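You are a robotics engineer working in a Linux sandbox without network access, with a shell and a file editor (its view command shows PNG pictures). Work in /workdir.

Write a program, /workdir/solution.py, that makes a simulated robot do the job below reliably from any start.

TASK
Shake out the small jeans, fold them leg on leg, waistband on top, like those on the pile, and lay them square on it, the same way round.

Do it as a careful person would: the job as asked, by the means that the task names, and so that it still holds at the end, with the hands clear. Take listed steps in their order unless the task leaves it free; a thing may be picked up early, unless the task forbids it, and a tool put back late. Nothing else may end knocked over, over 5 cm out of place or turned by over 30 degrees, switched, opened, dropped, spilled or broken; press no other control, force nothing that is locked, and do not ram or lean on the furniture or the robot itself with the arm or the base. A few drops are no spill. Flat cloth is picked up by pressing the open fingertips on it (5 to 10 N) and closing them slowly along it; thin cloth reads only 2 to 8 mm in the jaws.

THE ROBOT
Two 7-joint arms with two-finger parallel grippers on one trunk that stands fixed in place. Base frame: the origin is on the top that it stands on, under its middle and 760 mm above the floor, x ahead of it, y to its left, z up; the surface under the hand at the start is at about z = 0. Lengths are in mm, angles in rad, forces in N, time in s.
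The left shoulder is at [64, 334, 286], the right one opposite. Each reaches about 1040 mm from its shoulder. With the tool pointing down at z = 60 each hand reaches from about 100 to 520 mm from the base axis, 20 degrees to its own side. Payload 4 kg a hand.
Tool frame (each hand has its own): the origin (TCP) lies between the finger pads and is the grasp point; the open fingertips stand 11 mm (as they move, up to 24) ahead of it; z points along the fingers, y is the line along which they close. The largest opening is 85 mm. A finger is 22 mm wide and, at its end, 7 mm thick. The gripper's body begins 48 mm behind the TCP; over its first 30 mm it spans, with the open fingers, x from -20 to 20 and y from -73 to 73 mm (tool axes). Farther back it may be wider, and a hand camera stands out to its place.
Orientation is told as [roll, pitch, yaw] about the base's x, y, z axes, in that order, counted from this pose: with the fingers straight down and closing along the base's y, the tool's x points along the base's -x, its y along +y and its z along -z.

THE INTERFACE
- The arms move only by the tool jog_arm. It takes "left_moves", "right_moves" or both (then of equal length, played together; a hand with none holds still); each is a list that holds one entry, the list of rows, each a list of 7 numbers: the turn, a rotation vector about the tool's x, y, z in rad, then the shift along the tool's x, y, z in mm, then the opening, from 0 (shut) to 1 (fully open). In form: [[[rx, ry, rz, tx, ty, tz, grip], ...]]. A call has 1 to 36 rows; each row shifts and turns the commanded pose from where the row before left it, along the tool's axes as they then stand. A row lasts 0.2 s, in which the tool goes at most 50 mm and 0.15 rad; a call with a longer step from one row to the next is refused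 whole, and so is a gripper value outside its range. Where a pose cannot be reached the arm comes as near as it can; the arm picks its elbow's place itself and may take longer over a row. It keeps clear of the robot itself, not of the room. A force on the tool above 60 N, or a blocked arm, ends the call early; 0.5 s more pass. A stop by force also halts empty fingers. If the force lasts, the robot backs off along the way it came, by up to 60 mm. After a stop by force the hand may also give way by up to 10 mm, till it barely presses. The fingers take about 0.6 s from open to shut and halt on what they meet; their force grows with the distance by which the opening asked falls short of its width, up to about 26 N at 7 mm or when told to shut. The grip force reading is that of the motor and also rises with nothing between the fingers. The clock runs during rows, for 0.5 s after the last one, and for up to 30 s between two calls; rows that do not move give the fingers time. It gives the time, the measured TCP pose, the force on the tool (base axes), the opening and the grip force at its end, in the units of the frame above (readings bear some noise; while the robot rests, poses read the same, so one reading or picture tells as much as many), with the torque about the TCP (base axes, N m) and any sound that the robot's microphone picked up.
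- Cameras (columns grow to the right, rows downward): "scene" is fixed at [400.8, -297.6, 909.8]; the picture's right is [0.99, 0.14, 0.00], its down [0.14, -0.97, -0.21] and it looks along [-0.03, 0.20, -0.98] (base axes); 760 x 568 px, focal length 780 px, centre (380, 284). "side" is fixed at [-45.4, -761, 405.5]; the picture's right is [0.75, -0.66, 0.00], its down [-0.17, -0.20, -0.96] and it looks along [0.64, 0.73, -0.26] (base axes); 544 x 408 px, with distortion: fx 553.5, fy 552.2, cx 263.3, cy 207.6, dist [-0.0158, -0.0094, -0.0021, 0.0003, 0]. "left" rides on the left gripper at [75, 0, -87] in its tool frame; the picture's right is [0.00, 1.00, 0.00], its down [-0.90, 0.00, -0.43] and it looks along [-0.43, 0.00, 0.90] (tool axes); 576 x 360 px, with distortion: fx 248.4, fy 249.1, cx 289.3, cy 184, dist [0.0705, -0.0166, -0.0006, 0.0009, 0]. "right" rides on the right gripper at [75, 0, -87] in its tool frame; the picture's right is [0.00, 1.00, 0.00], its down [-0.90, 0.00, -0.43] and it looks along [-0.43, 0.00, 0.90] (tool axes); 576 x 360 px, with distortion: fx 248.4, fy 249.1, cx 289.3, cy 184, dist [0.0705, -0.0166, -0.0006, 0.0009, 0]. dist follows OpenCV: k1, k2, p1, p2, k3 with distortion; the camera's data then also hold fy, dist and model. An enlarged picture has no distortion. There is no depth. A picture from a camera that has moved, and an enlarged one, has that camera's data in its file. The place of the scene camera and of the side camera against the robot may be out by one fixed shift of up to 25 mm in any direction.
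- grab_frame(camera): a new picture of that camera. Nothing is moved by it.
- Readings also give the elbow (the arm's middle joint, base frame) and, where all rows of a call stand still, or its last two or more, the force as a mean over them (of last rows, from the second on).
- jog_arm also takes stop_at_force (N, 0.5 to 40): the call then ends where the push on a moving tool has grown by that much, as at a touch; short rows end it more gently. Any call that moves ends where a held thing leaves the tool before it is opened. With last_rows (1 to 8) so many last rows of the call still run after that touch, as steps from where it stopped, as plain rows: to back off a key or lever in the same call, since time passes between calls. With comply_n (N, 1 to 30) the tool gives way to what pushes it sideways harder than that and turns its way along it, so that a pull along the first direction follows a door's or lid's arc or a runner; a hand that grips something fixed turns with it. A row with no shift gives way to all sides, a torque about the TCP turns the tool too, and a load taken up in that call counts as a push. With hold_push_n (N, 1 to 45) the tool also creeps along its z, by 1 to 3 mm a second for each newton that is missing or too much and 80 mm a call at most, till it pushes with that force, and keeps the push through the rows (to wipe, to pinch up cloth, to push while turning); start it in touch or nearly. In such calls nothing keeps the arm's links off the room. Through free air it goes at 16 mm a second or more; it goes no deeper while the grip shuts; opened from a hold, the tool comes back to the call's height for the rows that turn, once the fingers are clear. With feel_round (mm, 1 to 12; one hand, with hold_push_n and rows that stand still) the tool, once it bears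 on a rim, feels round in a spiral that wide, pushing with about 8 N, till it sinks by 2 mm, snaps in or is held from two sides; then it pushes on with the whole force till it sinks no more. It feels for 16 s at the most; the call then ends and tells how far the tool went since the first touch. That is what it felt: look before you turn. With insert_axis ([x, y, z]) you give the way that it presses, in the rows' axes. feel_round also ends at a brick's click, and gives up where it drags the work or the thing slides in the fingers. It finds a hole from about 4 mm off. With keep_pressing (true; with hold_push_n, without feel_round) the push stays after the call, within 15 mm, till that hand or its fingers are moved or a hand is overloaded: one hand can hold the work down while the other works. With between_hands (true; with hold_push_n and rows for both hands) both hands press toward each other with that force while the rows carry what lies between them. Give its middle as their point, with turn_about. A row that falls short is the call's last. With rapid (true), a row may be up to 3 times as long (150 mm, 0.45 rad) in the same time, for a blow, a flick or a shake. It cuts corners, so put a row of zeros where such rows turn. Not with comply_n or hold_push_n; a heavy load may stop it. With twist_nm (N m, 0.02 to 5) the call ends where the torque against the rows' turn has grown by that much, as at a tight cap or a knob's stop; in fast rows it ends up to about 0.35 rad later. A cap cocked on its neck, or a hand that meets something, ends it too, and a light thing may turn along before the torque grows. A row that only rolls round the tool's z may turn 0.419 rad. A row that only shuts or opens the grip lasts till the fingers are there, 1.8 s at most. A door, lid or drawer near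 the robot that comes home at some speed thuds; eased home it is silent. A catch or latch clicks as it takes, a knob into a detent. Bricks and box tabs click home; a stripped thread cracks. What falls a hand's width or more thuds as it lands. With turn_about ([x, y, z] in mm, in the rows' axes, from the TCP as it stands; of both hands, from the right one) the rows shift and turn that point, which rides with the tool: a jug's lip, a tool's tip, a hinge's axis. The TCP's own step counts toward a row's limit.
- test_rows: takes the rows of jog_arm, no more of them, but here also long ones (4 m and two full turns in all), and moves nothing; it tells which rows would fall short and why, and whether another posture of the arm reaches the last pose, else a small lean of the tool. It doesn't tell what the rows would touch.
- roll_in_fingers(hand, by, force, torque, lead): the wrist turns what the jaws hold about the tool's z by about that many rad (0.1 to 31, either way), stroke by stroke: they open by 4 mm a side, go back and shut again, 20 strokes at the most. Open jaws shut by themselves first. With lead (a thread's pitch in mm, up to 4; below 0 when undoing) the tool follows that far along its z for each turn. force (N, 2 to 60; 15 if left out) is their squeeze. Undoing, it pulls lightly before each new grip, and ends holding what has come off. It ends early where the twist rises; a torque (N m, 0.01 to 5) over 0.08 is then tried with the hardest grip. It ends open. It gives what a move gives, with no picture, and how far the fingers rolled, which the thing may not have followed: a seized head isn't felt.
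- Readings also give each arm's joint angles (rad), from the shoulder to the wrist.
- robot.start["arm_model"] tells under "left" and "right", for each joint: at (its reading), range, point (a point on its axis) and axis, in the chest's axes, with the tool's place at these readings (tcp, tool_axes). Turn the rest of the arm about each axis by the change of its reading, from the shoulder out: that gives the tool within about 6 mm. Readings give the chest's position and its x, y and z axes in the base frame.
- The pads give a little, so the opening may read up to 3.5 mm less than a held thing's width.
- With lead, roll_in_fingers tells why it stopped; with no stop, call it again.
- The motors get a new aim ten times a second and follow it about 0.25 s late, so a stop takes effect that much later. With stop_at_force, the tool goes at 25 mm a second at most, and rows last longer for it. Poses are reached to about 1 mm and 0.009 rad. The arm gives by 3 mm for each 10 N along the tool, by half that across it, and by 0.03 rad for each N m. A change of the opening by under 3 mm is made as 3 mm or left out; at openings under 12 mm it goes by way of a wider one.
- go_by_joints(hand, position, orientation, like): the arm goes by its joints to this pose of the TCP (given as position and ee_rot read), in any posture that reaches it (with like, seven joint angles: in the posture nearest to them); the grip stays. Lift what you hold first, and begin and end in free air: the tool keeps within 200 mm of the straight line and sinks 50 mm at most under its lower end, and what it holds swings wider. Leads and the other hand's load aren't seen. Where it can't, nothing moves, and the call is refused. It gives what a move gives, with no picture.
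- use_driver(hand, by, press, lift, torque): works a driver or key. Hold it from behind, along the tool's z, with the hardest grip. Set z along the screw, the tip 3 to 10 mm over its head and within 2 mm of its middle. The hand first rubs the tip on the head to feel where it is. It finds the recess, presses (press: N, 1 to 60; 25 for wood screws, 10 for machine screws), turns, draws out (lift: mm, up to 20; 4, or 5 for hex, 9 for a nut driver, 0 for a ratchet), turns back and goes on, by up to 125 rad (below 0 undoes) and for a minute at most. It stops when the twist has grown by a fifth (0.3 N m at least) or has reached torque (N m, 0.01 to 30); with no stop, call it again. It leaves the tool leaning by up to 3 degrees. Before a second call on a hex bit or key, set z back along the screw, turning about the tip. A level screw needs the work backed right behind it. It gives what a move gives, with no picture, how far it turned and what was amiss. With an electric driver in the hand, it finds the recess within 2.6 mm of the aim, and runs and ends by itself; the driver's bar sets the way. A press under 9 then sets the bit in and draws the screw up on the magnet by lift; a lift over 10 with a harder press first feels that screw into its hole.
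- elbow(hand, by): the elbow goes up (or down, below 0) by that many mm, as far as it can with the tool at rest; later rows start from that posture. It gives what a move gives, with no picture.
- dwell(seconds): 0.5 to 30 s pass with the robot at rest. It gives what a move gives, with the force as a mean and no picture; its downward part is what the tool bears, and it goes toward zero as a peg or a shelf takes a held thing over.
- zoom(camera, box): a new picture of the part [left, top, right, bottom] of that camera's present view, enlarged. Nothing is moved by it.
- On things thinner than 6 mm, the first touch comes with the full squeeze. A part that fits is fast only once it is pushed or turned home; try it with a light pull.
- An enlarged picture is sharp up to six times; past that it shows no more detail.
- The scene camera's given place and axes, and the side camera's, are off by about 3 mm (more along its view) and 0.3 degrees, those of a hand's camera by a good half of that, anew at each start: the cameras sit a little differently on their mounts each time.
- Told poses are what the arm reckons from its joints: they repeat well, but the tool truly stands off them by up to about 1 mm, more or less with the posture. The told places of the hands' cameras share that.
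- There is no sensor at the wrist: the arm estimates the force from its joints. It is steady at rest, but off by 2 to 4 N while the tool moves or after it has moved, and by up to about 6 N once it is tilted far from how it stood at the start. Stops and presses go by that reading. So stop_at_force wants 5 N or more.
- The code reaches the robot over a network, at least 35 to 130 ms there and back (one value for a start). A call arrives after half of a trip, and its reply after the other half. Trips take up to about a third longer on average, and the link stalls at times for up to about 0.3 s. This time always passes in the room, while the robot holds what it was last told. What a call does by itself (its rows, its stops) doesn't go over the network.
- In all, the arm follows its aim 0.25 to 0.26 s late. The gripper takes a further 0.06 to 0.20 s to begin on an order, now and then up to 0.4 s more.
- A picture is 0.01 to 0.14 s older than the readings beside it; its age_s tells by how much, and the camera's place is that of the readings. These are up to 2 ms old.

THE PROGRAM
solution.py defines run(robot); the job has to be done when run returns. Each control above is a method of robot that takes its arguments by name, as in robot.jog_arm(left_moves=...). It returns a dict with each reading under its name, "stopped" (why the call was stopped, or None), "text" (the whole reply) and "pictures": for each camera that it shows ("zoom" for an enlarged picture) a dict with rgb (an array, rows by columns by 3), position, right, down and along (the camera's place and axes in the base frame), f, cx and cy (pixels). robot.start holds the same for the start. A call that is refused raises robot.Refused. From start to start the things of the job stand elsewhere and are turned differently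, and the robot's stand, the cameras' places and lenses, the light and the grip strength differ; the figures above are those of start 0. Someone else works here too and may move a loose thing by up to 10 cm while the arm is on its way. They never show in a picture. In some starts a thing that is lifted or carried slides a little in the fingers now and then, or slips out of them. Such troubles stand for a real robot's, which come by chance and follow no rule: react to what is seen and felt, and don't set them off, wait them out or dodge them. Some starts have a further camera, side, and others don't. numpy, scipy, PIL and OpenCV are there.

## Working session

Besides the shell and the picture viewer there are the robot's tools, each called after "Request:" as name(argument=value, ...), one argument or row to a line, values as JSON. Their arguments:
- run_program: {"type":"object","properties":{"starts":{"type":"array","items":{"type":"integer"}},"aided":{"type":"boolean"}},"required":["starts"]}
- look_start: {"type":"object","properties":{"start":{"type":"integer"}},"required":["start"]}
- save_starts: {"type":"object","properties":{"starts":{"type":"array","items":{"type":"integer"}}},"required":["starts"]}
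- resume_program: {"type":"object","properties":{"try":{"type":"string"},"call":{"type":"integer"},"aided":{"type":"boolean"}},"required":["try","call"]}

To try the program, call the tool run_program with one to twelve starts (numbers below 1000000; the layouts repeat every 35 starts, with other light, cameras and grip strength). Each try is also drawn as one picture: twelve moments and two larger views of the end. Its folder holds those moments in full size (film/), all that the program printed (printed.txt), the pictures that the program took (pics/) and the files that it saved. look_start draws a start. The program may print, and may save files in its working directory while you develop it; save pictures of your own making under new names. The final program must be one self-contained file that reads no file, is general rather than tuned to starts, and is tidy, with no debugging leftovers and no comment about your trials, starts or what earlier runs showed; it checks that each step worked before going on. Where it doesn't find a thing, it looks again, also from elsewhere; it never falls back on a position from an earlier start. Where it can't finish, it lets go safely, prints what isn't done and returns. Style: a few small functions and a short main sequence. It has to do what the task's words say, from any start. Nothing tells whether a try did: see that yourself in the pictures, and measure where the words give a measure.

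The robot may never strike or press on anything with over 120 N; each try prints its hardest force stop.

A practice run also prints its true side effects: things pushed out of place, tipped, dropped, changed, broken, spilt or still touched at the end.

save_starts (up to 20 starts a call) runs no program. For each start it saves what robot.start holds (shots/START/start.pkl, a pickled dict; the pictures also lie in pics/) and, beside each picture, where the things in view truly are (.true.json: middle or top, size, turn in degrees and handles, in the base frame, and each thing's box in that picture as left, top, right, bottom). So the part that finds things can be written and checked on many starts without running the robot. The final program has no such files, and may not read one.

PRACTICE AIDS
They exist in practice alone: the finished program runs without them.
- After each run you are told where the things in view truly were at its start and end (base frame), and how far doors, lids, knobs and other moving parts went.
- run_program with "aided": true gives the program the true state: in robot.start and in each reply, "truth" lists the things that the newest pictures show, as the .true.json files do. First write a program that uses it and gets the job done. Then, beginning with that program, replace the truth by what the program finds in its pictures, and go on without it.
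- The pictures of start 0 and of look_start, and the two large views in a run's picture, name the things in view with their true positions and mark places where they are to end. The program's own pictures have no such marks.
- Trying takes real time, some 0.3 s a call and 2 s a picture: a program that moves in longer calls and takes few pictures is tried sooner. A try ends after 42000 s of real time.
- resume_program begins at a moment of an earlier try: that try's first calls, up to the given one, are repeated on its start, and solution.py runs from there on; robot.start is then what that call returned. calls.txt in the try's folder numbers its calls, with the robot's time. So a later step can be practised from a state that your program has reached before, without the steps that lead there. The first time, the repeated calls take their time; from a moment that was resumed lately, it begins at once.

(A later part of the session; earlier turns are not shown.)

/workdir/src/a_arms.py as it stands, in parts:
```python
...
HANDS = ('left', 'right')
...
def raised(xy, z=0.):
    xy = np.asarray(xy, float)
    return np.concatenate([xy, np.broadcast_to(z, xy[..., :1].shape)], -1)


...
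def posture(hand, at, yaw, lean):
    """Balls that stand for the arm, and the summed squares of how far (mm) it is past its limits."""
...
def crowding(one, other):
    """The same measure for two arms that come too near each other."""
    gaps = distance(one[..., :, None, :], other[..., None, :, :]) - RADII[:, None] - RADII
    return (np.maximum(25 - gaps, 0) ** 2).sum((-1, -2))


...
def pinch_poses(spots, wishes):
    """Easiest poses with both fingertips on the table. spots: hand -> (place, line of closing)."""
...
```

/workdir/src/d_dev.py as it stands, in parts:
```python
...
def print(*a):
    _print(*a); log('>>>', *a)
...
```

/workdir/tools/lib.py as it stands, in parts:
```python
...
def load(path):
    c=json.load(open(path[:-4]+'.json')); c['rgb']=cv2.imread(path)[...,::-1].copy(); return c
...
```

View /workdir/viz/c.png

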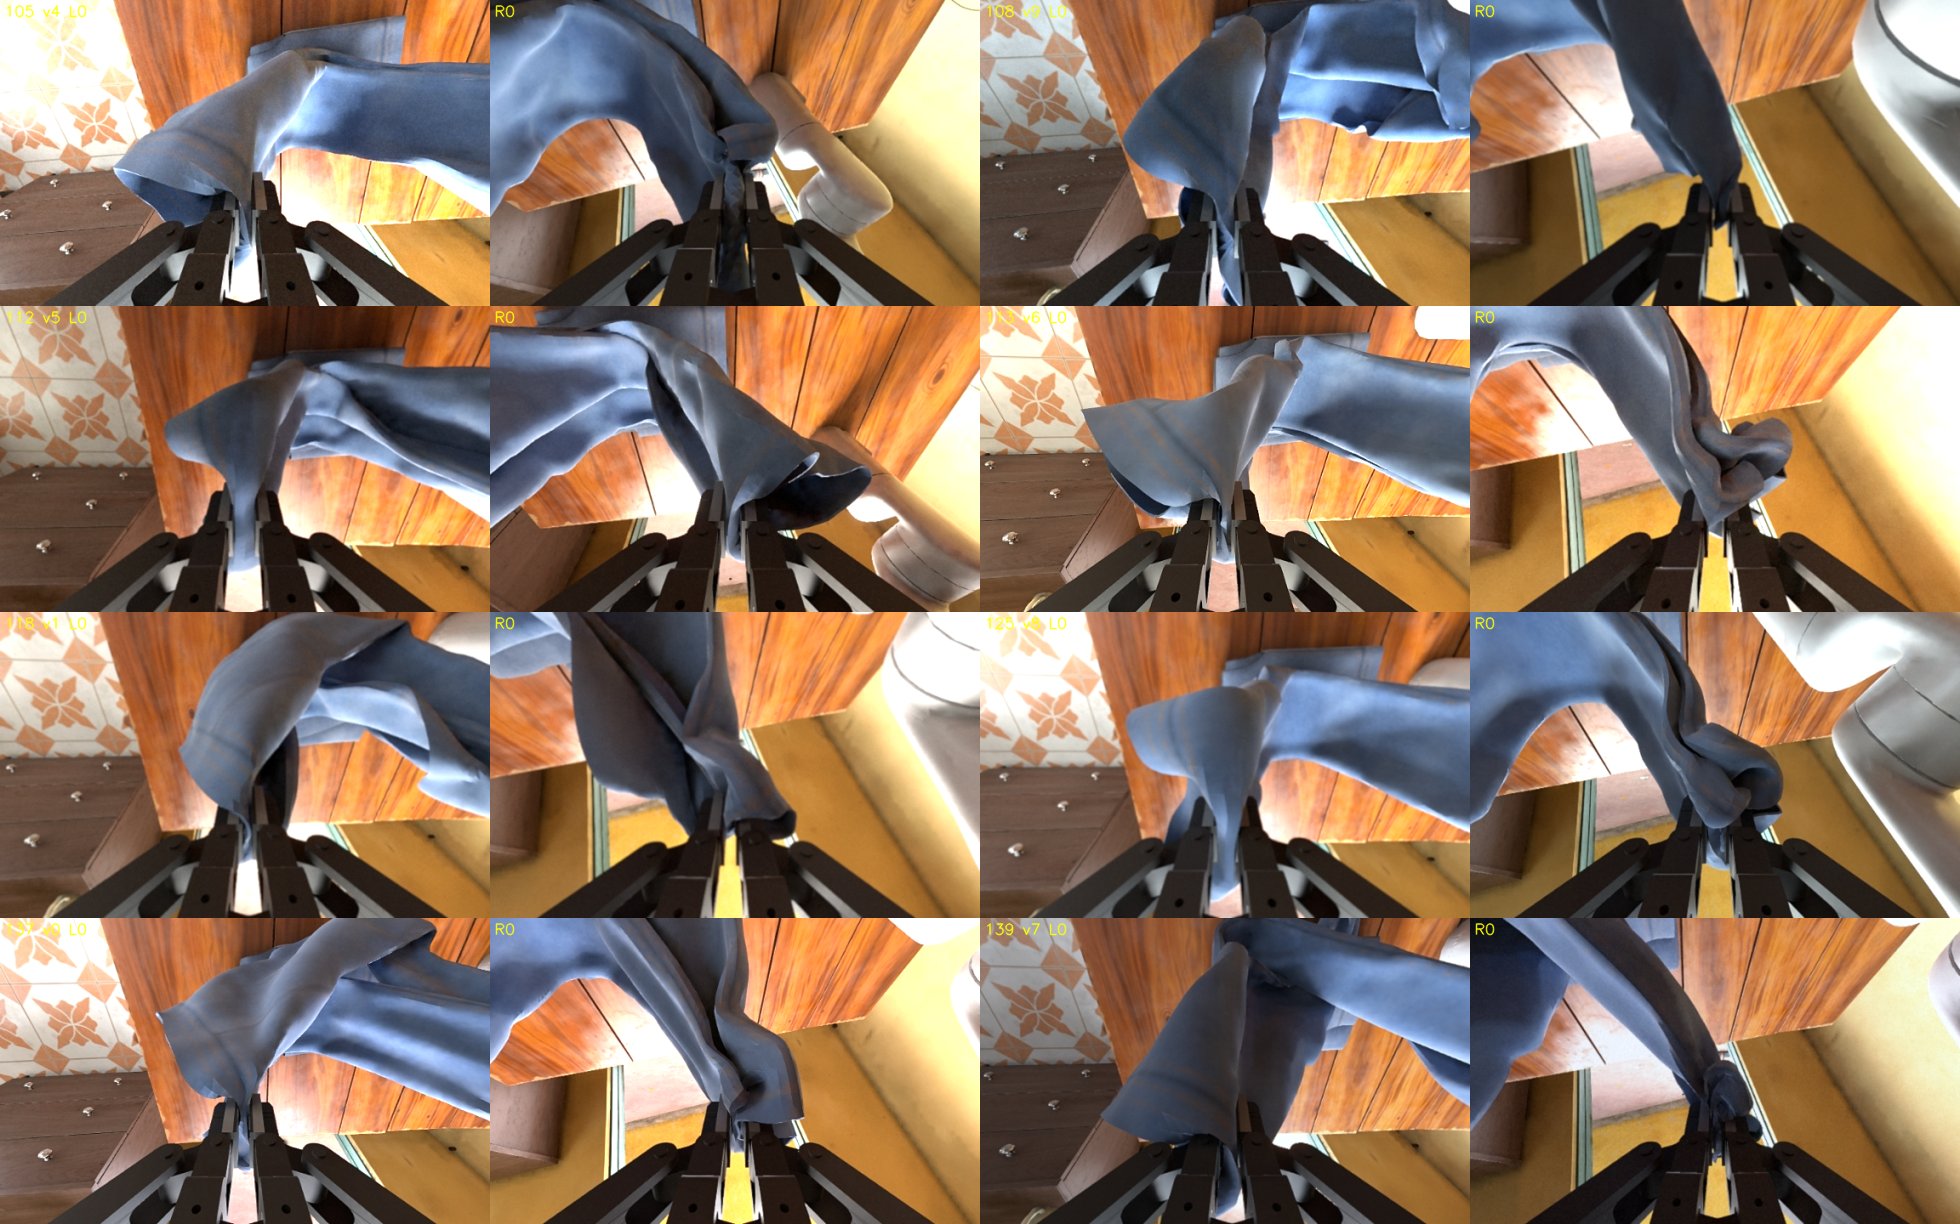

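View /workdir/viz/a.png

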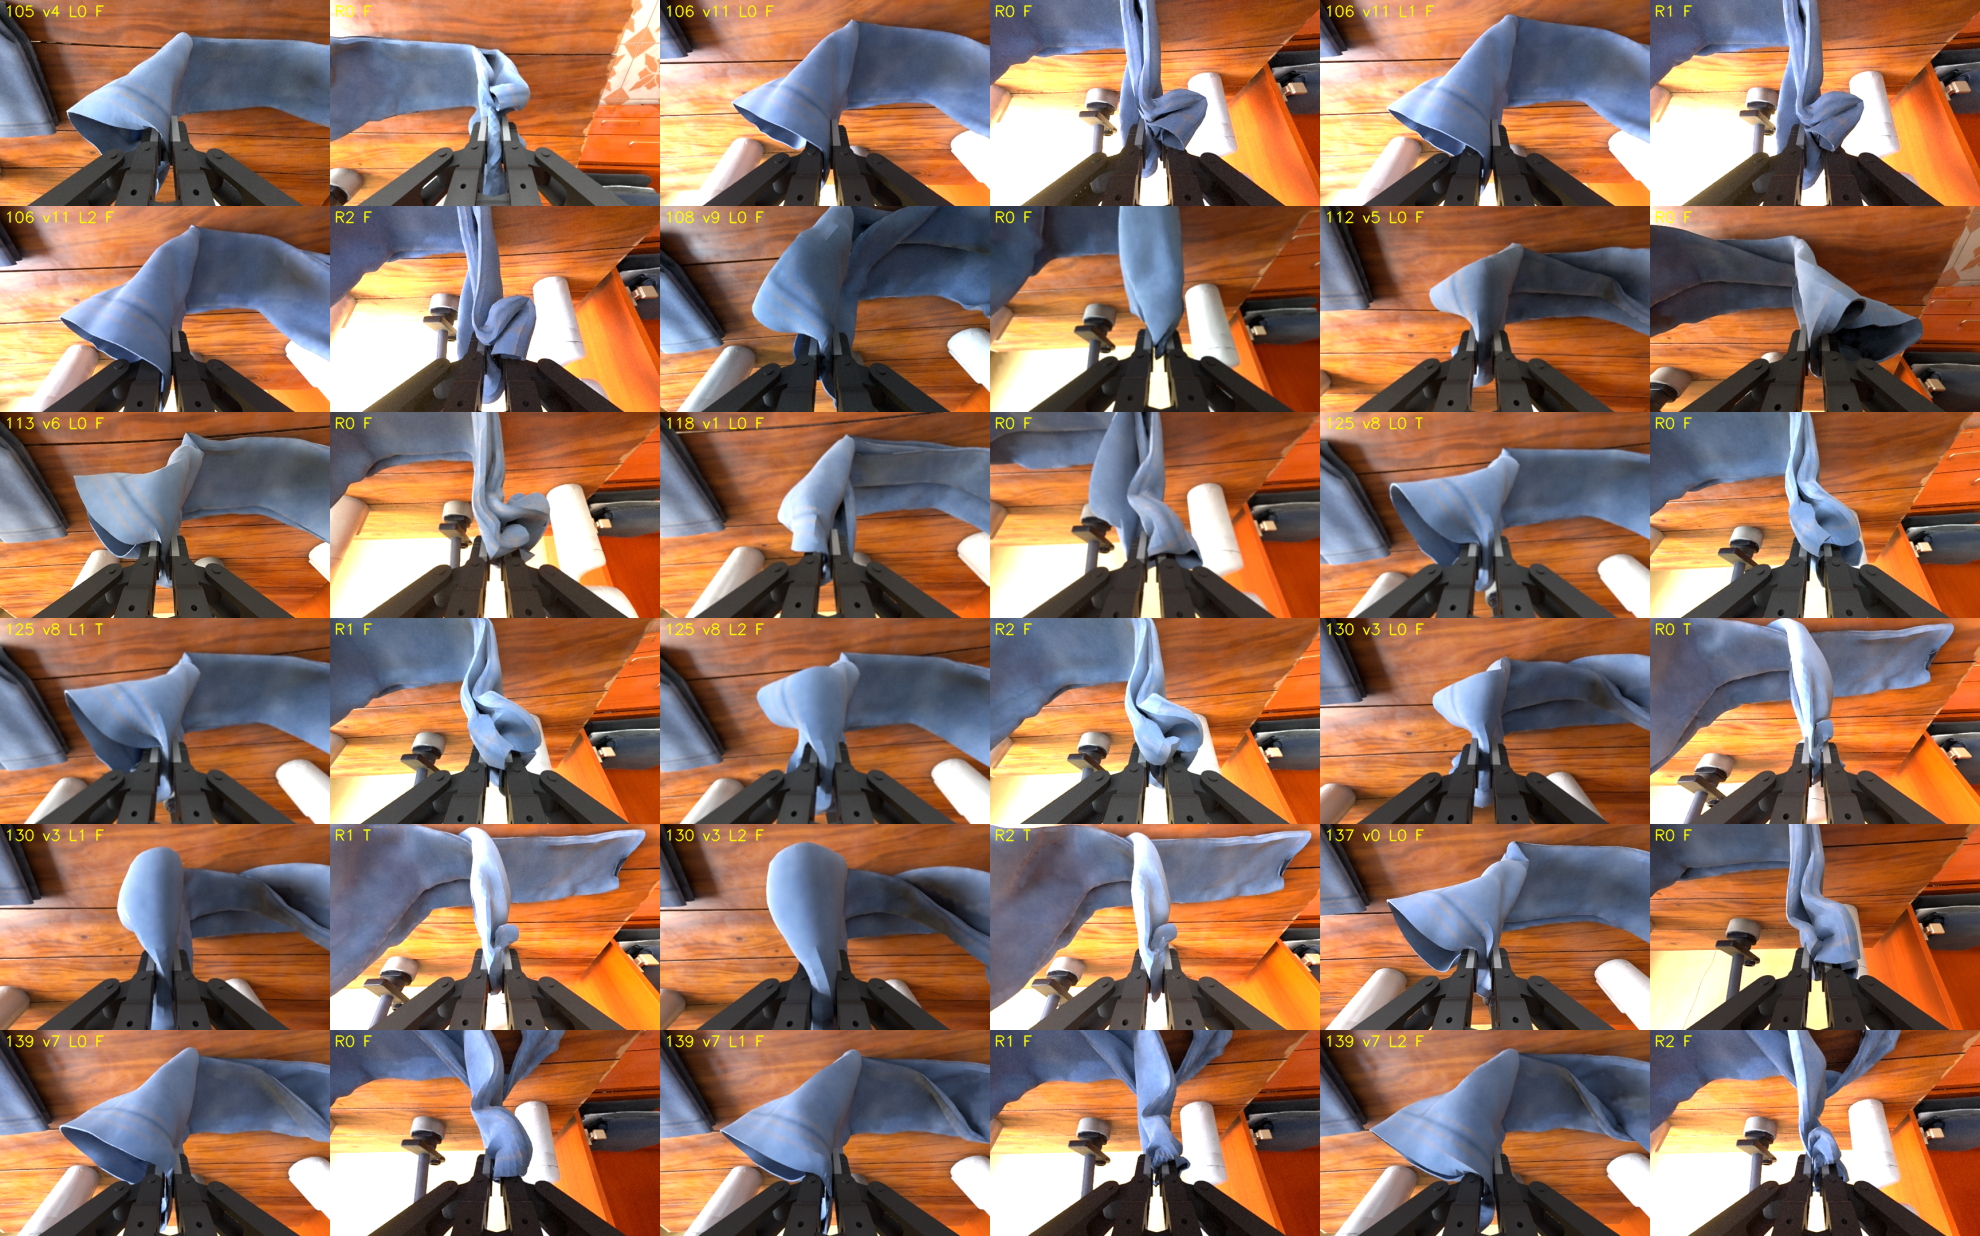

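```bash
cd /workdir; for r in runs/012_* runs/011_*; do echo "$r $(grep -E '^#.* lift_strip\.(pinch|move) |^#.* stack.move' $r/log.txt | awk '{printf "%s:", substr($3,12,1); for(i=4;i<=NF;i++) if($i ~ /^w/) printf "%s/", substr($i,2); printf " "}' | cut -c1-230)"; done; grep -h -E 'find_strip Strip|strip [0-9]' runs/012_start{125,112,113,105,106,137}/log.txt | cut -c1-200
```

```text
runs/012_start105 p:7.6/10.8/ m:6.8/10.1/ :6.5/9.7/ :6.5/9.7/ :6.5/9.7/ :6.5/85.1/ :6.5/85.1/ 
runs/012_start106 p:8.4/13.3/ m:4.1/12.8/ m:4.1/12.8/ p:8.4/10.7/ m:4.1/10.4/ m:4.3/10.4/ p:5.2/9.9/ m:4.3/9.6/ m:4.3/9.6/ 
runs/012_start108 p:8.4/8.4/ m:7.9/7.9/ :8.4/7.7/ :8.4/7.7/ :8.4/7.7/ :8.4/85.1/ :8.4/85.1/ 
runs/012_start109 
runs/012_start110 
runs/012_start112 p:11.8/8.4/ m:11.0/8.0/ :10.6/7.6/ :10.6/7.6/ :10.6/7.6/ :10.6/84.7/ :10.6/84.7/ 
runs/012_start113 p:7.9/7.9/ m:7.6/7.6/ :7.2/7.2/ :7.2/7.2/ :7.2/7.2/ :7.2/85.1/ :7.6/85.1/ 
runs/012_start118 p:5.2/6.4/ m:5.2/5.6/ :5.2/5.2/ :5.2/5.2/ :5.2/5.6/ :5.2/85.2/ :5.2/85.2/ 
runs/012_start125 p:10.6/8.4/ m:10.3/8.0/ m:10.3/8.0/ p:8.0/9.1/ m:7.6/8.4/ m:7.6/8.7/ p:8.4/9.5/ m:8.4/9.1/ :8.0/8.7/ :8.0/8.7/ :8.0/8.7/ :8.0/85.1/ :8.0/85.1/ 
runs/012_start130 p:9.2/7.7/ m:8.8/6.4/ m:8.8/6.4/ p:11.2/8.4/ m:10.8/7.7/ m:10.8/7.9/ p:10.8/7.9/ m:10.8/7.9/ m:10.8/7.9/ 
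runs/012_start137 p:12.0/8.0/ m:10.8/7.6/ :6.1/7.2/ :6.1/7.2/ :6.1/7.2/ :6.1/85.1/ :6.1/85.1/ 
runs/012_start139 p:6.5/6.5/ m:5.0/6.1/ m:5.0/6.1/ p:4.7/4.7/ m:4.7/4.7/ m:4.7/4.7/ p:8.3/6.5/ m:6.5/4.7/ :6.1/4.7/ :6.1/4.7/ :6.1/4.7/ :6.1/85.0/ :6.1/85.0/ 
runs/011_start102 
runs/011_start70 
runs/011_start71 
runs/011_start72 
runs/011_start73 
runs/011_start74 
runs/011_start76 
runs/011_start78 
runs/011_start82 
runs/011_start83 
runs/011_start91 
runs/011_start95 
   strip 193.0 [[-78.1,-90.8,-101.2,-104.6,-110.3,-103.7,-87.1,-80.5,-76.0],[69.7,78.2,79.9,71.1,71.1,69.8,68.2,65.2,59.8]]
   = find_strip Strip(waist=([367.45,228.41]),hem=([288.29,-494.92]),slant=(0.0),bulge=(-15.94))
   strip 197.8 [[-76.7,-89.6,-102.6,-104.3,-111.3,-104.3,-89.5,-82.3,-75.4],[73.1,76.0,82.5,72.8,74.7,69.7,66.5,64.6,58.5]]
   = find_strip Strip(waist=([370.16,230.33]),hem=([285.65,-497.11]),slant=(0.0),bulge=(-16.40))
   strip 195.4 [[-78.7,-91.0,-101.2,-102.8,-109.6,-100.0,-88.6,-81.2,-75.6],[71.3,80.2,82.3,75.6,75.0,70.0,65.4,60.4,56.3]]
   = find_strip Strip(waist=([372.07,227.88]),hem=([283.42,-488.43]),slant=(0.0),bulge=(-14.32))
   strip 189.9 [[-76.9,-82.7,-92.6,-98.5,-104.4,-98.2,-86.1,-84.0,-77.8],[71.2,79.3,81.4,81.5,69.7,59.8,53.9,58.0,60.2]]
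   = find_strip Strip(waist=([348.89,51.11]),hem=([347.34,-682.57]),slant=(0.0),bulge=(-11.44))
   strip 199.7 [[-78.0,-93.6,-107.5,-116.6,-120.8,-112.4,-98.1,-97.8,-91.0],[66.9,72.9,75.4,59.3,64.0,56.6,58.9,57.3,53.6]]
   = find_strip Strip(waist=([345.05,345.10]),hem=([292.98,-371.58]),slant=(0.0),bulge=(-23.70))
   strip 190.1 [[-69.1,-77.1,-95.1,-105.1,-119.1,-115.0,-111.1,-111.0,-111.1],[63.0,63.0,69.0,63.0,51.0,43.0,35.0,25.0,15.0]]
   = find_strip Strip(waist=([331.03,36.01]),hem=([338.22,-685.91]),slant=(0.09),bulge=(-24.02))
   strip 201.6 [[-77.1,-87.5,-97.8,-108.4,-120.9,-115.4,-95.7,-98.0,-88.4],[69.2,77.0,80.6,76.0,73.3,65.2,58.9,50.4,42.3]]
   = find_strip Strip(waist=([336.28,289.43]),hem=([293.20,-420.53]),slant=(0.0),bulge=(-20.14))
   strip 204.0 [[-35.1,-78.9,-91.4,-103.4,-113.5,-111.5,-89.7,-93.7,-85.8],[67.7,77.6,83.6,87.5,84.9,74.8,66.7,53.1,44.6]]
   = find_strip Strip(waist=([334.00,294.88]),hem=([286.46,-431.33]),slant=(0.0),bulge=(-11.47))
   strip 204.5 [[-72.5,-82.1,-93.8,-105.3,-114.7,-112.1,-89.4,-92.9,-87.8],[69.8,76.5,85.2,87.9,82.2,72.9,63.1,51.9,42.7]]
   = find_strip Strip(waist=([338.19,288.95]),hem=([282.46,-431.27]),slant=(0.0),bulge=(-13.43))
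   strip 189.1 [[-76.5,-83.3,-94.4,-101.7,-110.7,-105.8,-94.8,-91.9,-90.9],[70.2,73.1,72.1,68.8,74.0,67.0,61.8,54.8,49.3]]
   = find_strip Strip(waist=([334.50,244.76]),hem=([293.60,-486.12]),slant=(0.04),bulge=(-20.57))
```

View /workdir/viz/b.png

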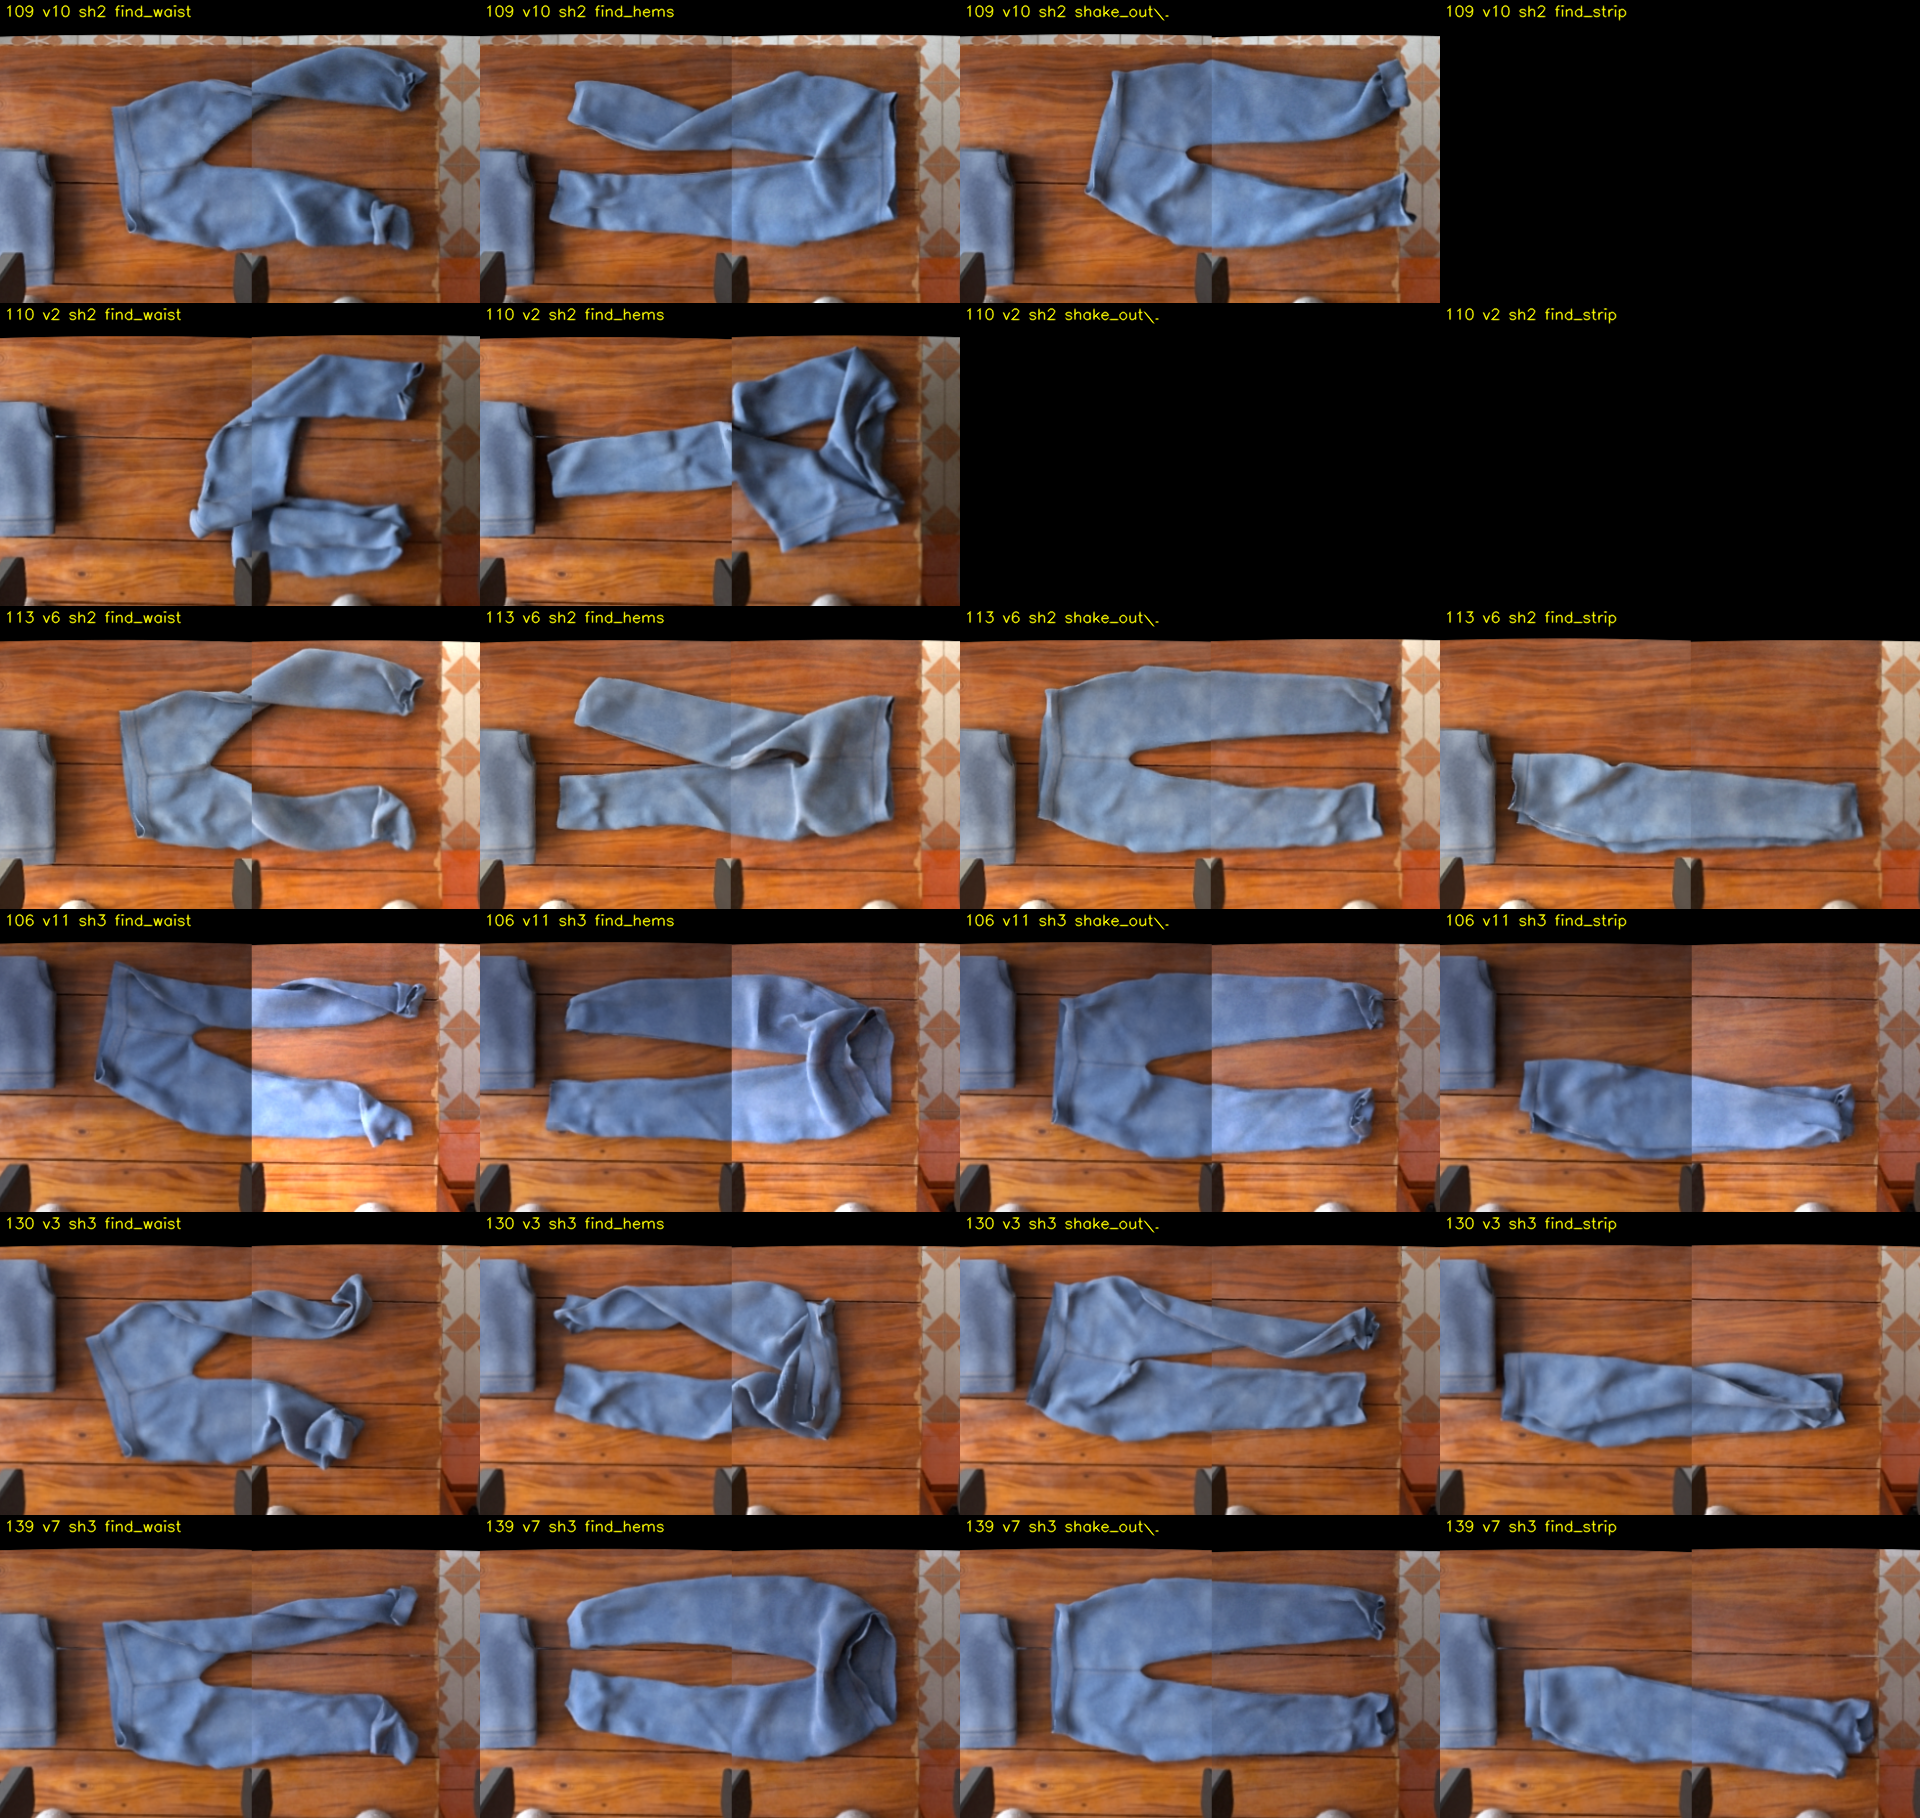

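```bash
cd /workdir; cat > /tmp/p1.py <<'E'
import numpy as np
G={'__name__':'x'}; exec(open('/workdir/src/a_arms.py').read(),G); globals().update(G)
for x,y in [(400,270),(400,320),(400,220),(400,170),(400,20),(350,20),(400,-80)]:
  for half in (88,105,130):
    out=[]
    for wl,wr in ((.45,0),(.6,.2),(.85,.3)):
        sp={'left':(np.array([x+half,y-35.]),-Y),'right':(np.array([x-half,y-35.]),-Y)}
        P=pinch_poses(sp,{'left':wl*X,'right':wr*X})
        a=[posture(h,raised(P[h].at,5),P[h].yaw,P[h].lean) for h in HANDS]
        out.append(f"L{np.degrees(P['left'].lean[0]):.0f} R{np.degrees(P['right'].lean[0]):.0f} s{np.sqrt(a[0][1]+a[1][1]+crowding(a[0][0],a[1][0])):.0f}")
    print(x,y,half,out)
E
python3 /tmp/p1.py
```

```text
400 270 88 ['L3 R0 s0', 'L3 R12 s0', 'L3 R18 s0']
400 270 105 ['L6 R0 s0', 'L6 R12 s0', 'L6 R18 s0']
400 270 130 ['L6 R0 s0', 'L6 R12 s0', 'L6 R18 s0']
400 320 88 ['L3 R0 s0', 'L3 R12 s0', 'L3 R18 s0']
400 320 105 ['L3 R0 s0', 'L3 R12 s0', 'L3 R18 s0']
400 320 130 ['L6 R0 s0', 'L6 R15 s0', 'L6 R15 s0']
400 220 88 ['L6 R0 s0', 'L6 R12 s0', 'L6 R18 s0']
400 220 105 ['L6 R0 s0', 'L6 R12 s0', 'L6 R18 s0']
400 220 130 ['L9 R0 s1', 'L9 R12 s1', 'L9 R18 s1']
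400 170 88 ['L6 R0 s0', 'L6 R12 s0', 'L6 R18 s0']
400 170 105 ['L9 R0 s0', 'L9 R12 s0', 'L9 R18 s0']
400 170 130 ['L9 R0 s0', 'L9 R12 s0', 'L9 R18 s0']
400 20 88 ['L6 R0 s0', 'L6 R3 s0', 'L6 R3 s0']
400 20 105 ['L12 R0 s0', 'L12 R0 s0', 'L15 R3 s2']
400 20 130 ['L21 R0 s0', 'L21 R0 s0', 'L21 R0 s0']
350 20 88 ['L6 R0 s0', 'L6 R0 s0', 'L6 R0 s0']
350 20 105 ['L12 R-3 s0', 'L12 R-3 s0', 'L12 R-3 s0']
350 20 130 ['L18 R-3 s0', 'L18 R-3 s0', 'L18 R-3 s0']
400 -80 88 ['L0 R-6 s0', 'L0 R-6 s0', 'L0 R-6 s0']
400 -80 105 ['L6 R-6 s0', 'L6 R-6 s0', 'L6 R-6 s0']
400 -80 130 ['L12 R-9 s0', 'L12 R-9 s0', 'L12 R-9 s0']
```

```bash
cd /workdir; for n in 125 112 113 105; do grep ' T ' runs/012_start$n/log.txt | tail -1; done; ls runs/012_start125; tail -5 runs/012_start125/printed.txt; python3 - <<'E'
import json,glob
f=sorted(glob.glob('/workdir/shots/20/pics/000_*.true.json'))
for g in f[:2]:
    for t in json.load(open(g))['things']: print(g[-22:],{k:v for k,v in t.items() if k!='box'})
E
sed -E 's/ (F|E|q)\[[^]]*\]//g' runs/012_start125/log.txt | grep -v ' pic ' | cut -c1-190 | tail -24
```

```text
    T {'centre': [318,363,72],'top_z': 124,'own_corners': [[356,380,86],[362,378,80],[201,383,96],[249,428,109]],'lies_open': 0.21,'neck': [229,309,118]}
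    T {'centre': [417,153,74],'top_z': 125,'own_corners': [[470,225,72],[469,127,85],[310,204,97],[352,235,95]],'lies_open': 0.2,'neck': [327,123,125]}
    T {'centre': [317,450,72],'top_z': 129,'own_corners': [[247,456,76],[369,465,74],[219,488,85],[260,525,108]],'lies_open': 0.21,'neck': [224,412,121]}
    T {'centre': [321,181,72],'top_z': 126,'own_corners': [[313,253,80],[373,218,79],[237,212,95],[268,218,119]],'lies_open': 0.24,'neck': [233,99,96]}
calls.txt
film
film.png
log.txt
pics
printed.txt
solution.py
Pinching again: the fingers have not caught all layers
Pinching again: the fingers have not caught all layers
The jeans lie on the pile and stick out by 10 mm.
ics/000_left.true.json {'name': 'small blue jeans', 'centre': [533.0, -56.0, 27.0], 'corners': [[435.0, -152.0, 8.0], [610.0, -224.0, 8.0], [577.0, 69.0, 46.0], [475.0, 116.0, 9.0]], 'top_z': 107.0, 'own_corners': [[560.0, -209.0, 19.0], [603.0, -104.0, 24.0], [598.0, 24.0, 10.0], [538.0, -77.0, 6.0]], 'lies_open': 0.26, 'neck': [525.0, -15.0, 2.0]}
ics/000_left.true.json {'name': 'folded small jeans', 'centre': [325.0, 364.0, 40.0], 'size': [199.0, 264.0, 27.0], 'yaw': 91.0, 'tilt': 0, 'foot_top_z': [27.0, 54.0]}
ics/000_left.true.json {'name': 'folded small jeans', 'centre': [331.0, 368.0, 13.0], 'size': [199.0, 264.0, 27.0], 'yaw': 89.0, 'tilt': 0, 'foot_top_z': [-1.0, 28.0]}
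cs/000_right.true.json {'name': 'small blue jeans', 'centre': [533.0, -56.0, 27.0], 'corners': [[435.0, -152.0, 8.0], [610.0, -224.0, 8.0], [577.0, 69.0, 46.0], [475.0, 116.0, 9.0]], 'top_z': 107.0, 'own_corners': [[560.0, -209.0, 19.0], [603.0, -104.0, 24.0], [598.0, 24.0, 10.0], [538.0, -77.0, 6.0]], 'lies_open': 0.26, 'neck': [525.0, -15.0, 2.0]}
cs/000_right.true.json {'name': 'folded small jeans', 'centre': [325.0, 364.0, 40.0], 'size': [199.0, 264.0, 27.0], 'yaw': 91.0, 'tilt': 0, 'foot_top_z': [27.0, 54.0]}
cs/000_right.true.json {'name': 'folded small jeans', 'centre': [331.0, 368.0, 13.0], 'size': [199.0, 264.0, 27.0], 'yaw': 89.0, 'tilt': 0, 'foot_top_z': [-1.0, 28.0]}
   = denim_at np.False_
#139 [322.6/6944] stack.move s0 l:[457,351,325] w8.0 L[-1,2] Y-90 r:[226,351,300] w8.7 L[-17,31] Y-90 
   sway {'left': np.float64(-0.6035285948547296),'right': np.float64(2.8968842869861264)} {'left': array([-0.00551672, 0.05394943]),'right': array([0.00304953,0.4730146 ])}
#140 [325.0/7000] stack s0 l:[456,352,325] w8.0 L[-2,2] Y-90 r:[224,350,302] w8.7 L[-17,31] Y-90 
    T {'centre': [343,360,208],'top_z': 368,'own_corners': [[182,361,311],[208,373,321],[479,371,322],[503,403,320]],'lies_open': 0.21,'neck': [501,300,310]}
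    T {'centre': [343,362,208],'top_z': 368,'own_corners': [[183,361,310],[208,373,321],[479,371,322],[503,402,320]],'lies_open': 0.21,'neck': [501,300,309]}
    T {'centre': [344,363,208],'top_z': 368,'own_corners': [[183,361,310],[208,373,321],[479,371,322],[503,402,320]],'lies_open': 0.21,'neck': [500,300,309]}
#144 [327.4/7066] stack.move s0 l:[523,352,214] w8.0 L[-1,2] Y-90 r:[225,348,198] w8.7 L[-17,31] Y-90 
#145 [329.4/7115] stack.move s0 l:[523,352,213] w8.0 L[-1,2] Y-90 r:[306,351,81] w8.7 L[-17,31] Y-90 
    T {'centre': [375,363,99],'top_z': 257,'own_corners': [[265,360,88],[290,374,103],[545,371,210],[570,401,208]],'lies_open': 0.27,'neck': [567,300,198]}
#148 [330.9/7155] stack.stroke_out s0 l:[523,352,213] w8.0 L[-2,2] Y-90 r:[306,351,81] w14.4 L[-17,31] Y-90 
#149 [332.6/7195] stack.stroke_out.move s0 l:[523,352,213] w8.0 L[-1,2] Y-90 r:[368,352,85] w40.3 L[-17,31] Y-90 
#150 [333.9/7224] stack.stroke_out.lift_clear.move s3 l:[523,352,213] w8.0 L[-2,2] Y-90 r:[366,359,190] w85.1 L[-11,40] Y-90 
#151 [336.2/7271] stack.move s0 l:[523,352,213] w8.0 L[-1,2] Y-90 r:[329,76,449] w85.1 L[3,16] Y-0 
    T {'centre': [379,363,98],'top_z': 257,'own_corners': [[374,379,101],[370,373,84],[545,371,210],[570,401,208]],'lies_open': 0.27,'neck': [567,299,198]}
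#153 [339.1/7333] stack.move s0 l:[294,352,97] w8.0 L[-1,2] Y-90 r:[329,76,449] w85.1 L[3,15] Y-0 
    T {'centre': [321,363,75],'top_z': 141,'own_corners': [[349,379,85],[357,378,79],[316,373,95],[338,411,119]],'lies_open': 0.2,'neck': [340,294,100]}
    T {'centre': [321,363,75],'top_z': 141,'own_corners': [[349,379,85],[357,378,79],[317,373,95],[338,411,119]],'lies_open': 0.2,'neck': [340,294,100]}
#157 [341.0/7382] stack.stroke_out s0 l:[294,352,97] w12.9 L[-1,2] Y-90 r:[329,76,449] w85.1 L[3,15] Y-0 
#158 [342.8/7423] stack.stroke_out.move s1 l:[225,352,93] w60.4 L[-13,1] Y-90 r:[329,76,449] w85.1 L[3,15] Y-0 
#159 [343.9/7446] stack.stroke_out.lift_clear.move s0 l:[224,352,201] w85.1 L[-13,1] Y-90 r:[329,76,449] w85.1 L[3,15] Y-0 
#160 [348.6/7486] overhang.swing s0 l:[320,366,360] w85.1 L[10,0] Y-0 r:[329,76,449] w85.1 L[3,15] Y-0 
    T {'centre': [318,363,72],'top_z': 124,'own_corners': [[356,380,86],[362,378,80],[201,383,96],[249,428,109]],'lies_open': 0.21,'neck': [229,309,118]}
>>> The jeans lie on the pile and stick out by 10 mm.
```

```bash
cd /workdir; for r in runs/012_*; do echo "$r $(grep -E '^   flat' $r/log.txt | head -1) $(grep -E '= find_hems' $r/log.txt | head -1 | cut -c15-)"; done;  sed -E 's/ (F|E|q)\[[^]]*\]//g' runs/012_start109/log.txt | grep -v ' pic ' | cut -c1-200 | tail -22
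```

```text
runs/012_start105    flat 706.0 [248.8,280.4,289.8,254.4,230.6,222.0,207.4] 90.0  {'left':(([465.75,2.26]),([0.03,-0.99])),'right':(([335.38,-12.17]),([0.13,-0.99]))}
runs/012_start106    flat 693.6 [274.4,325.6,354.4,284.2,267.4,254.6,209.4] 80.0  {'left':(([494.68,264.95]),([0.08,-0.99])),'right':(([312.17,299.60]),([-0.03,-0.99]))}
runs/012_start108    flat 688.3 [268.2,282.8,290.4,276.8,267.2,243.0,164.0] 84.0  {'left':(([521.70,195.05]),([-0.24,-0.97])),'right':(([351.62,254.46]),([-0.39,-0.92]))}
runs/012_start109    flat 681.8 [273.0,334.4,368.0,284.8,242.0,226.2,112.2] 76.0  {'left':(([507.34,194.62]),([-0.30,-0.95])),'right':(([307.14,245.32]),([-0.06,-0.99]))}
runs/012_start110  
runs/012_start112    flat 745.3 [252.4,269.6,275.2,229.0,218.2,223.0,232.8] 86.0  {'left':(([526.06,-75.26]),([-0.32,-0.94])),'right':(([342.79,-9.43]),([0.03,-0.99]))}
runs/012_start113    flat 734.7 [278.0,334.8,358.4,277.4,255.8,249.0,228.8] 82.0  {'left':(([521.99,289.46]),([-0.24,-0.96])),'right':(([309.78,334.64]),([0.04,-0.99]))}
runs/012_start118    flat 733.5 [270.4,330.0,354.6,266.0,263.4,244.8,191.0] 80.0  {'left':(([514.76,246.06]),([0.00,-0.99])),'right':(([306.43,263.15]),([0.07,-0.99]))}
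runs/012_start125    flat 746.5 [277.8,333.4,356.2,294.4,265.4,254.2,226.4] 82.0  {'left':(([526.48,182.58]),([-0.21,-0.97])),'right':(([336.33,225.54]),([-0.04,-0.99]))}
runs/012_start130    flat 697.3 [278.6,324.8,324.0,222.4,214.0,204.4,212.0] 76.0  {'left':(([496.56,86.40]),([0.15,-0.98])),'right':(([355.98,87.46]),([-0.17,-0.98]))}
runs/012_start137    flat 745.3 [264.8,315.8,338.6,281.2,258.8,245.2,215.4] 86.0  {'left':(([471.51,192.32]),([-0.12,-0.99])),'right':(([321.65,193.65]),([0.10,-0.99]))}
runs/012_start139    flat 730.1 [273.8,325.8,355.2,289.4,263.6,250.6,218.2] 84.0  {'left':(([479.30,256.83]),([0.17,-0.98])),'right':(([337.04,263.88]),([-0.13,-0.99]))}
#58 [161.0/3617] shake_out.lay_by_hems.pinch.touch.move s1 l:[493,157,114] w50.4 L[0,0] Y-17 r:[306,204,116] w50.4 L[0,0] Y-3 
#59 [162.9/3642] shake_out.lay_by_hems.pinch.touch.move s0 l:[495,155,7] w50.4 L[0,0] Y-17 r:[304,205,5] w50.4 L[0,0] Y-3 
#60 [164.3/3676] shake_out.lay_by_hems.pinch.touch.rest s0 l:[496,155,3] w50.8 L[0,0] Y-17 r:[304,205,3] w50.8 L[0,0] Y-3 
#61 [172.2/3986] shake_out.lay_by_hems.pinch s0 l:[497,154,7] w8.0 L[0,0] Y-18 r:[303,207,6] w4.8 L[0,1] Y-4 
#62 [173.7/4050] shake_out.lay_by_hems.move s0 l:[496,155,40] w5.6 L[0,0] Y-18 r:[304,205,39] w4.4 L[0,0] Y-4 
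#63 [176.7/4144] shake_out.lay_by_hems.shake_and_lay.move s1 l:[503,295,744] w5.6 L[49,-4] Y0 r:[294,296,744] w4.4 L[5,67] Y0 
   crowd 0.0
#64 [189.7/4480] shake_out.lay_by_hems.shake_and_lay.shake s0 l:[503,296,745] w5.6 L[49,-4] Y0 r:[294,296,745] w4.4 L[5,68] Y0 
    T {'centre': [423,309,446],'top_z': 779,'own_corners': [[268,304,768],[523,321,752],[565,275,112],[330,341,82]],'lies_open': 0.1,'neck': [451,321,94]}
#66 [193.7/4587] shake_out.lay_by_hems.shake_and_lay.move s0 l:[501,-128,333] w5.6 L[8,-4] Y-0 r:[292,-130,335] w4.4 L[0,27] Y0 
#67 [196.9/4681] shake_out.lay_by_hems.shake_and_lay.move s1 l:[504,-434,15] w4.4 L[18,-28] Y0 r:[293,-436,14] w4.4 L[-2,11] Y0 
    T {'centre': [389,-161,9],'top_z': 39,'own_corners': [[273,-413,28],[534,-417,5],[556,161,8],[302,198,19]],'lies_open': 0.78,'neck': [425,184,2]}
    T {'centre': [389,-161,9],'top_z': 40,'own_corners': [[273,-413,28],[534,-417,5],[556,161,8],[302,198,19]],'lies_open': 0.78,'neck': [425,184,2]}
#70 [199.1/4754] shake_out.lay_by_hems.stroke_out s0 l:[504,-434,15] w14.8 L[18,-29] Y0 r:[293,-436,14] w14.4 L[-2,11] Y0 
#71 [201.5/4828] shake_out.lay_by_hems.stroke_out.move s1 l:[505,-485,22] w40.4 L[22,-37] Y0 r:[292,-489,17] w39.6 L[-2,11] Y-0 
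#72 [202.9/4866] shake_out.lay_by_hems.stroke_out.lift_clear.move s0 l:[508,-491,125] w85.2 L[23,-39] Y0 r:[291,-487,117] w85.2 L[-2,11] Y-0 
#73 [206.8/4907] shake_out.scan.swing s0 l:[377,115,450] w85.2 L[10,0] Y0 r:[292,-489,128] w85.2 L[-3,11] Y-0 
#74 [209.8/4920] shake_out.scan.swing s0 l:[377,115,450] w85.2 L[10,0] Y0 r:[377,-375,450] w85.2 L[10,0] Y0 
    T {'centre': [403,-234,9],'top_z': 40,'own_corners': [[272,-538,32],[558,-473,26],[566,75,9],[320,123,20]],'lies_open': 0.82,'neck': [439,102,2]}
   flat 681.8 [273.0,334.4,368.0,284.8,242.0,226.2,112.2] 76.0
>>> Shaking again: the jeans do not lie flat
>>> time up
```

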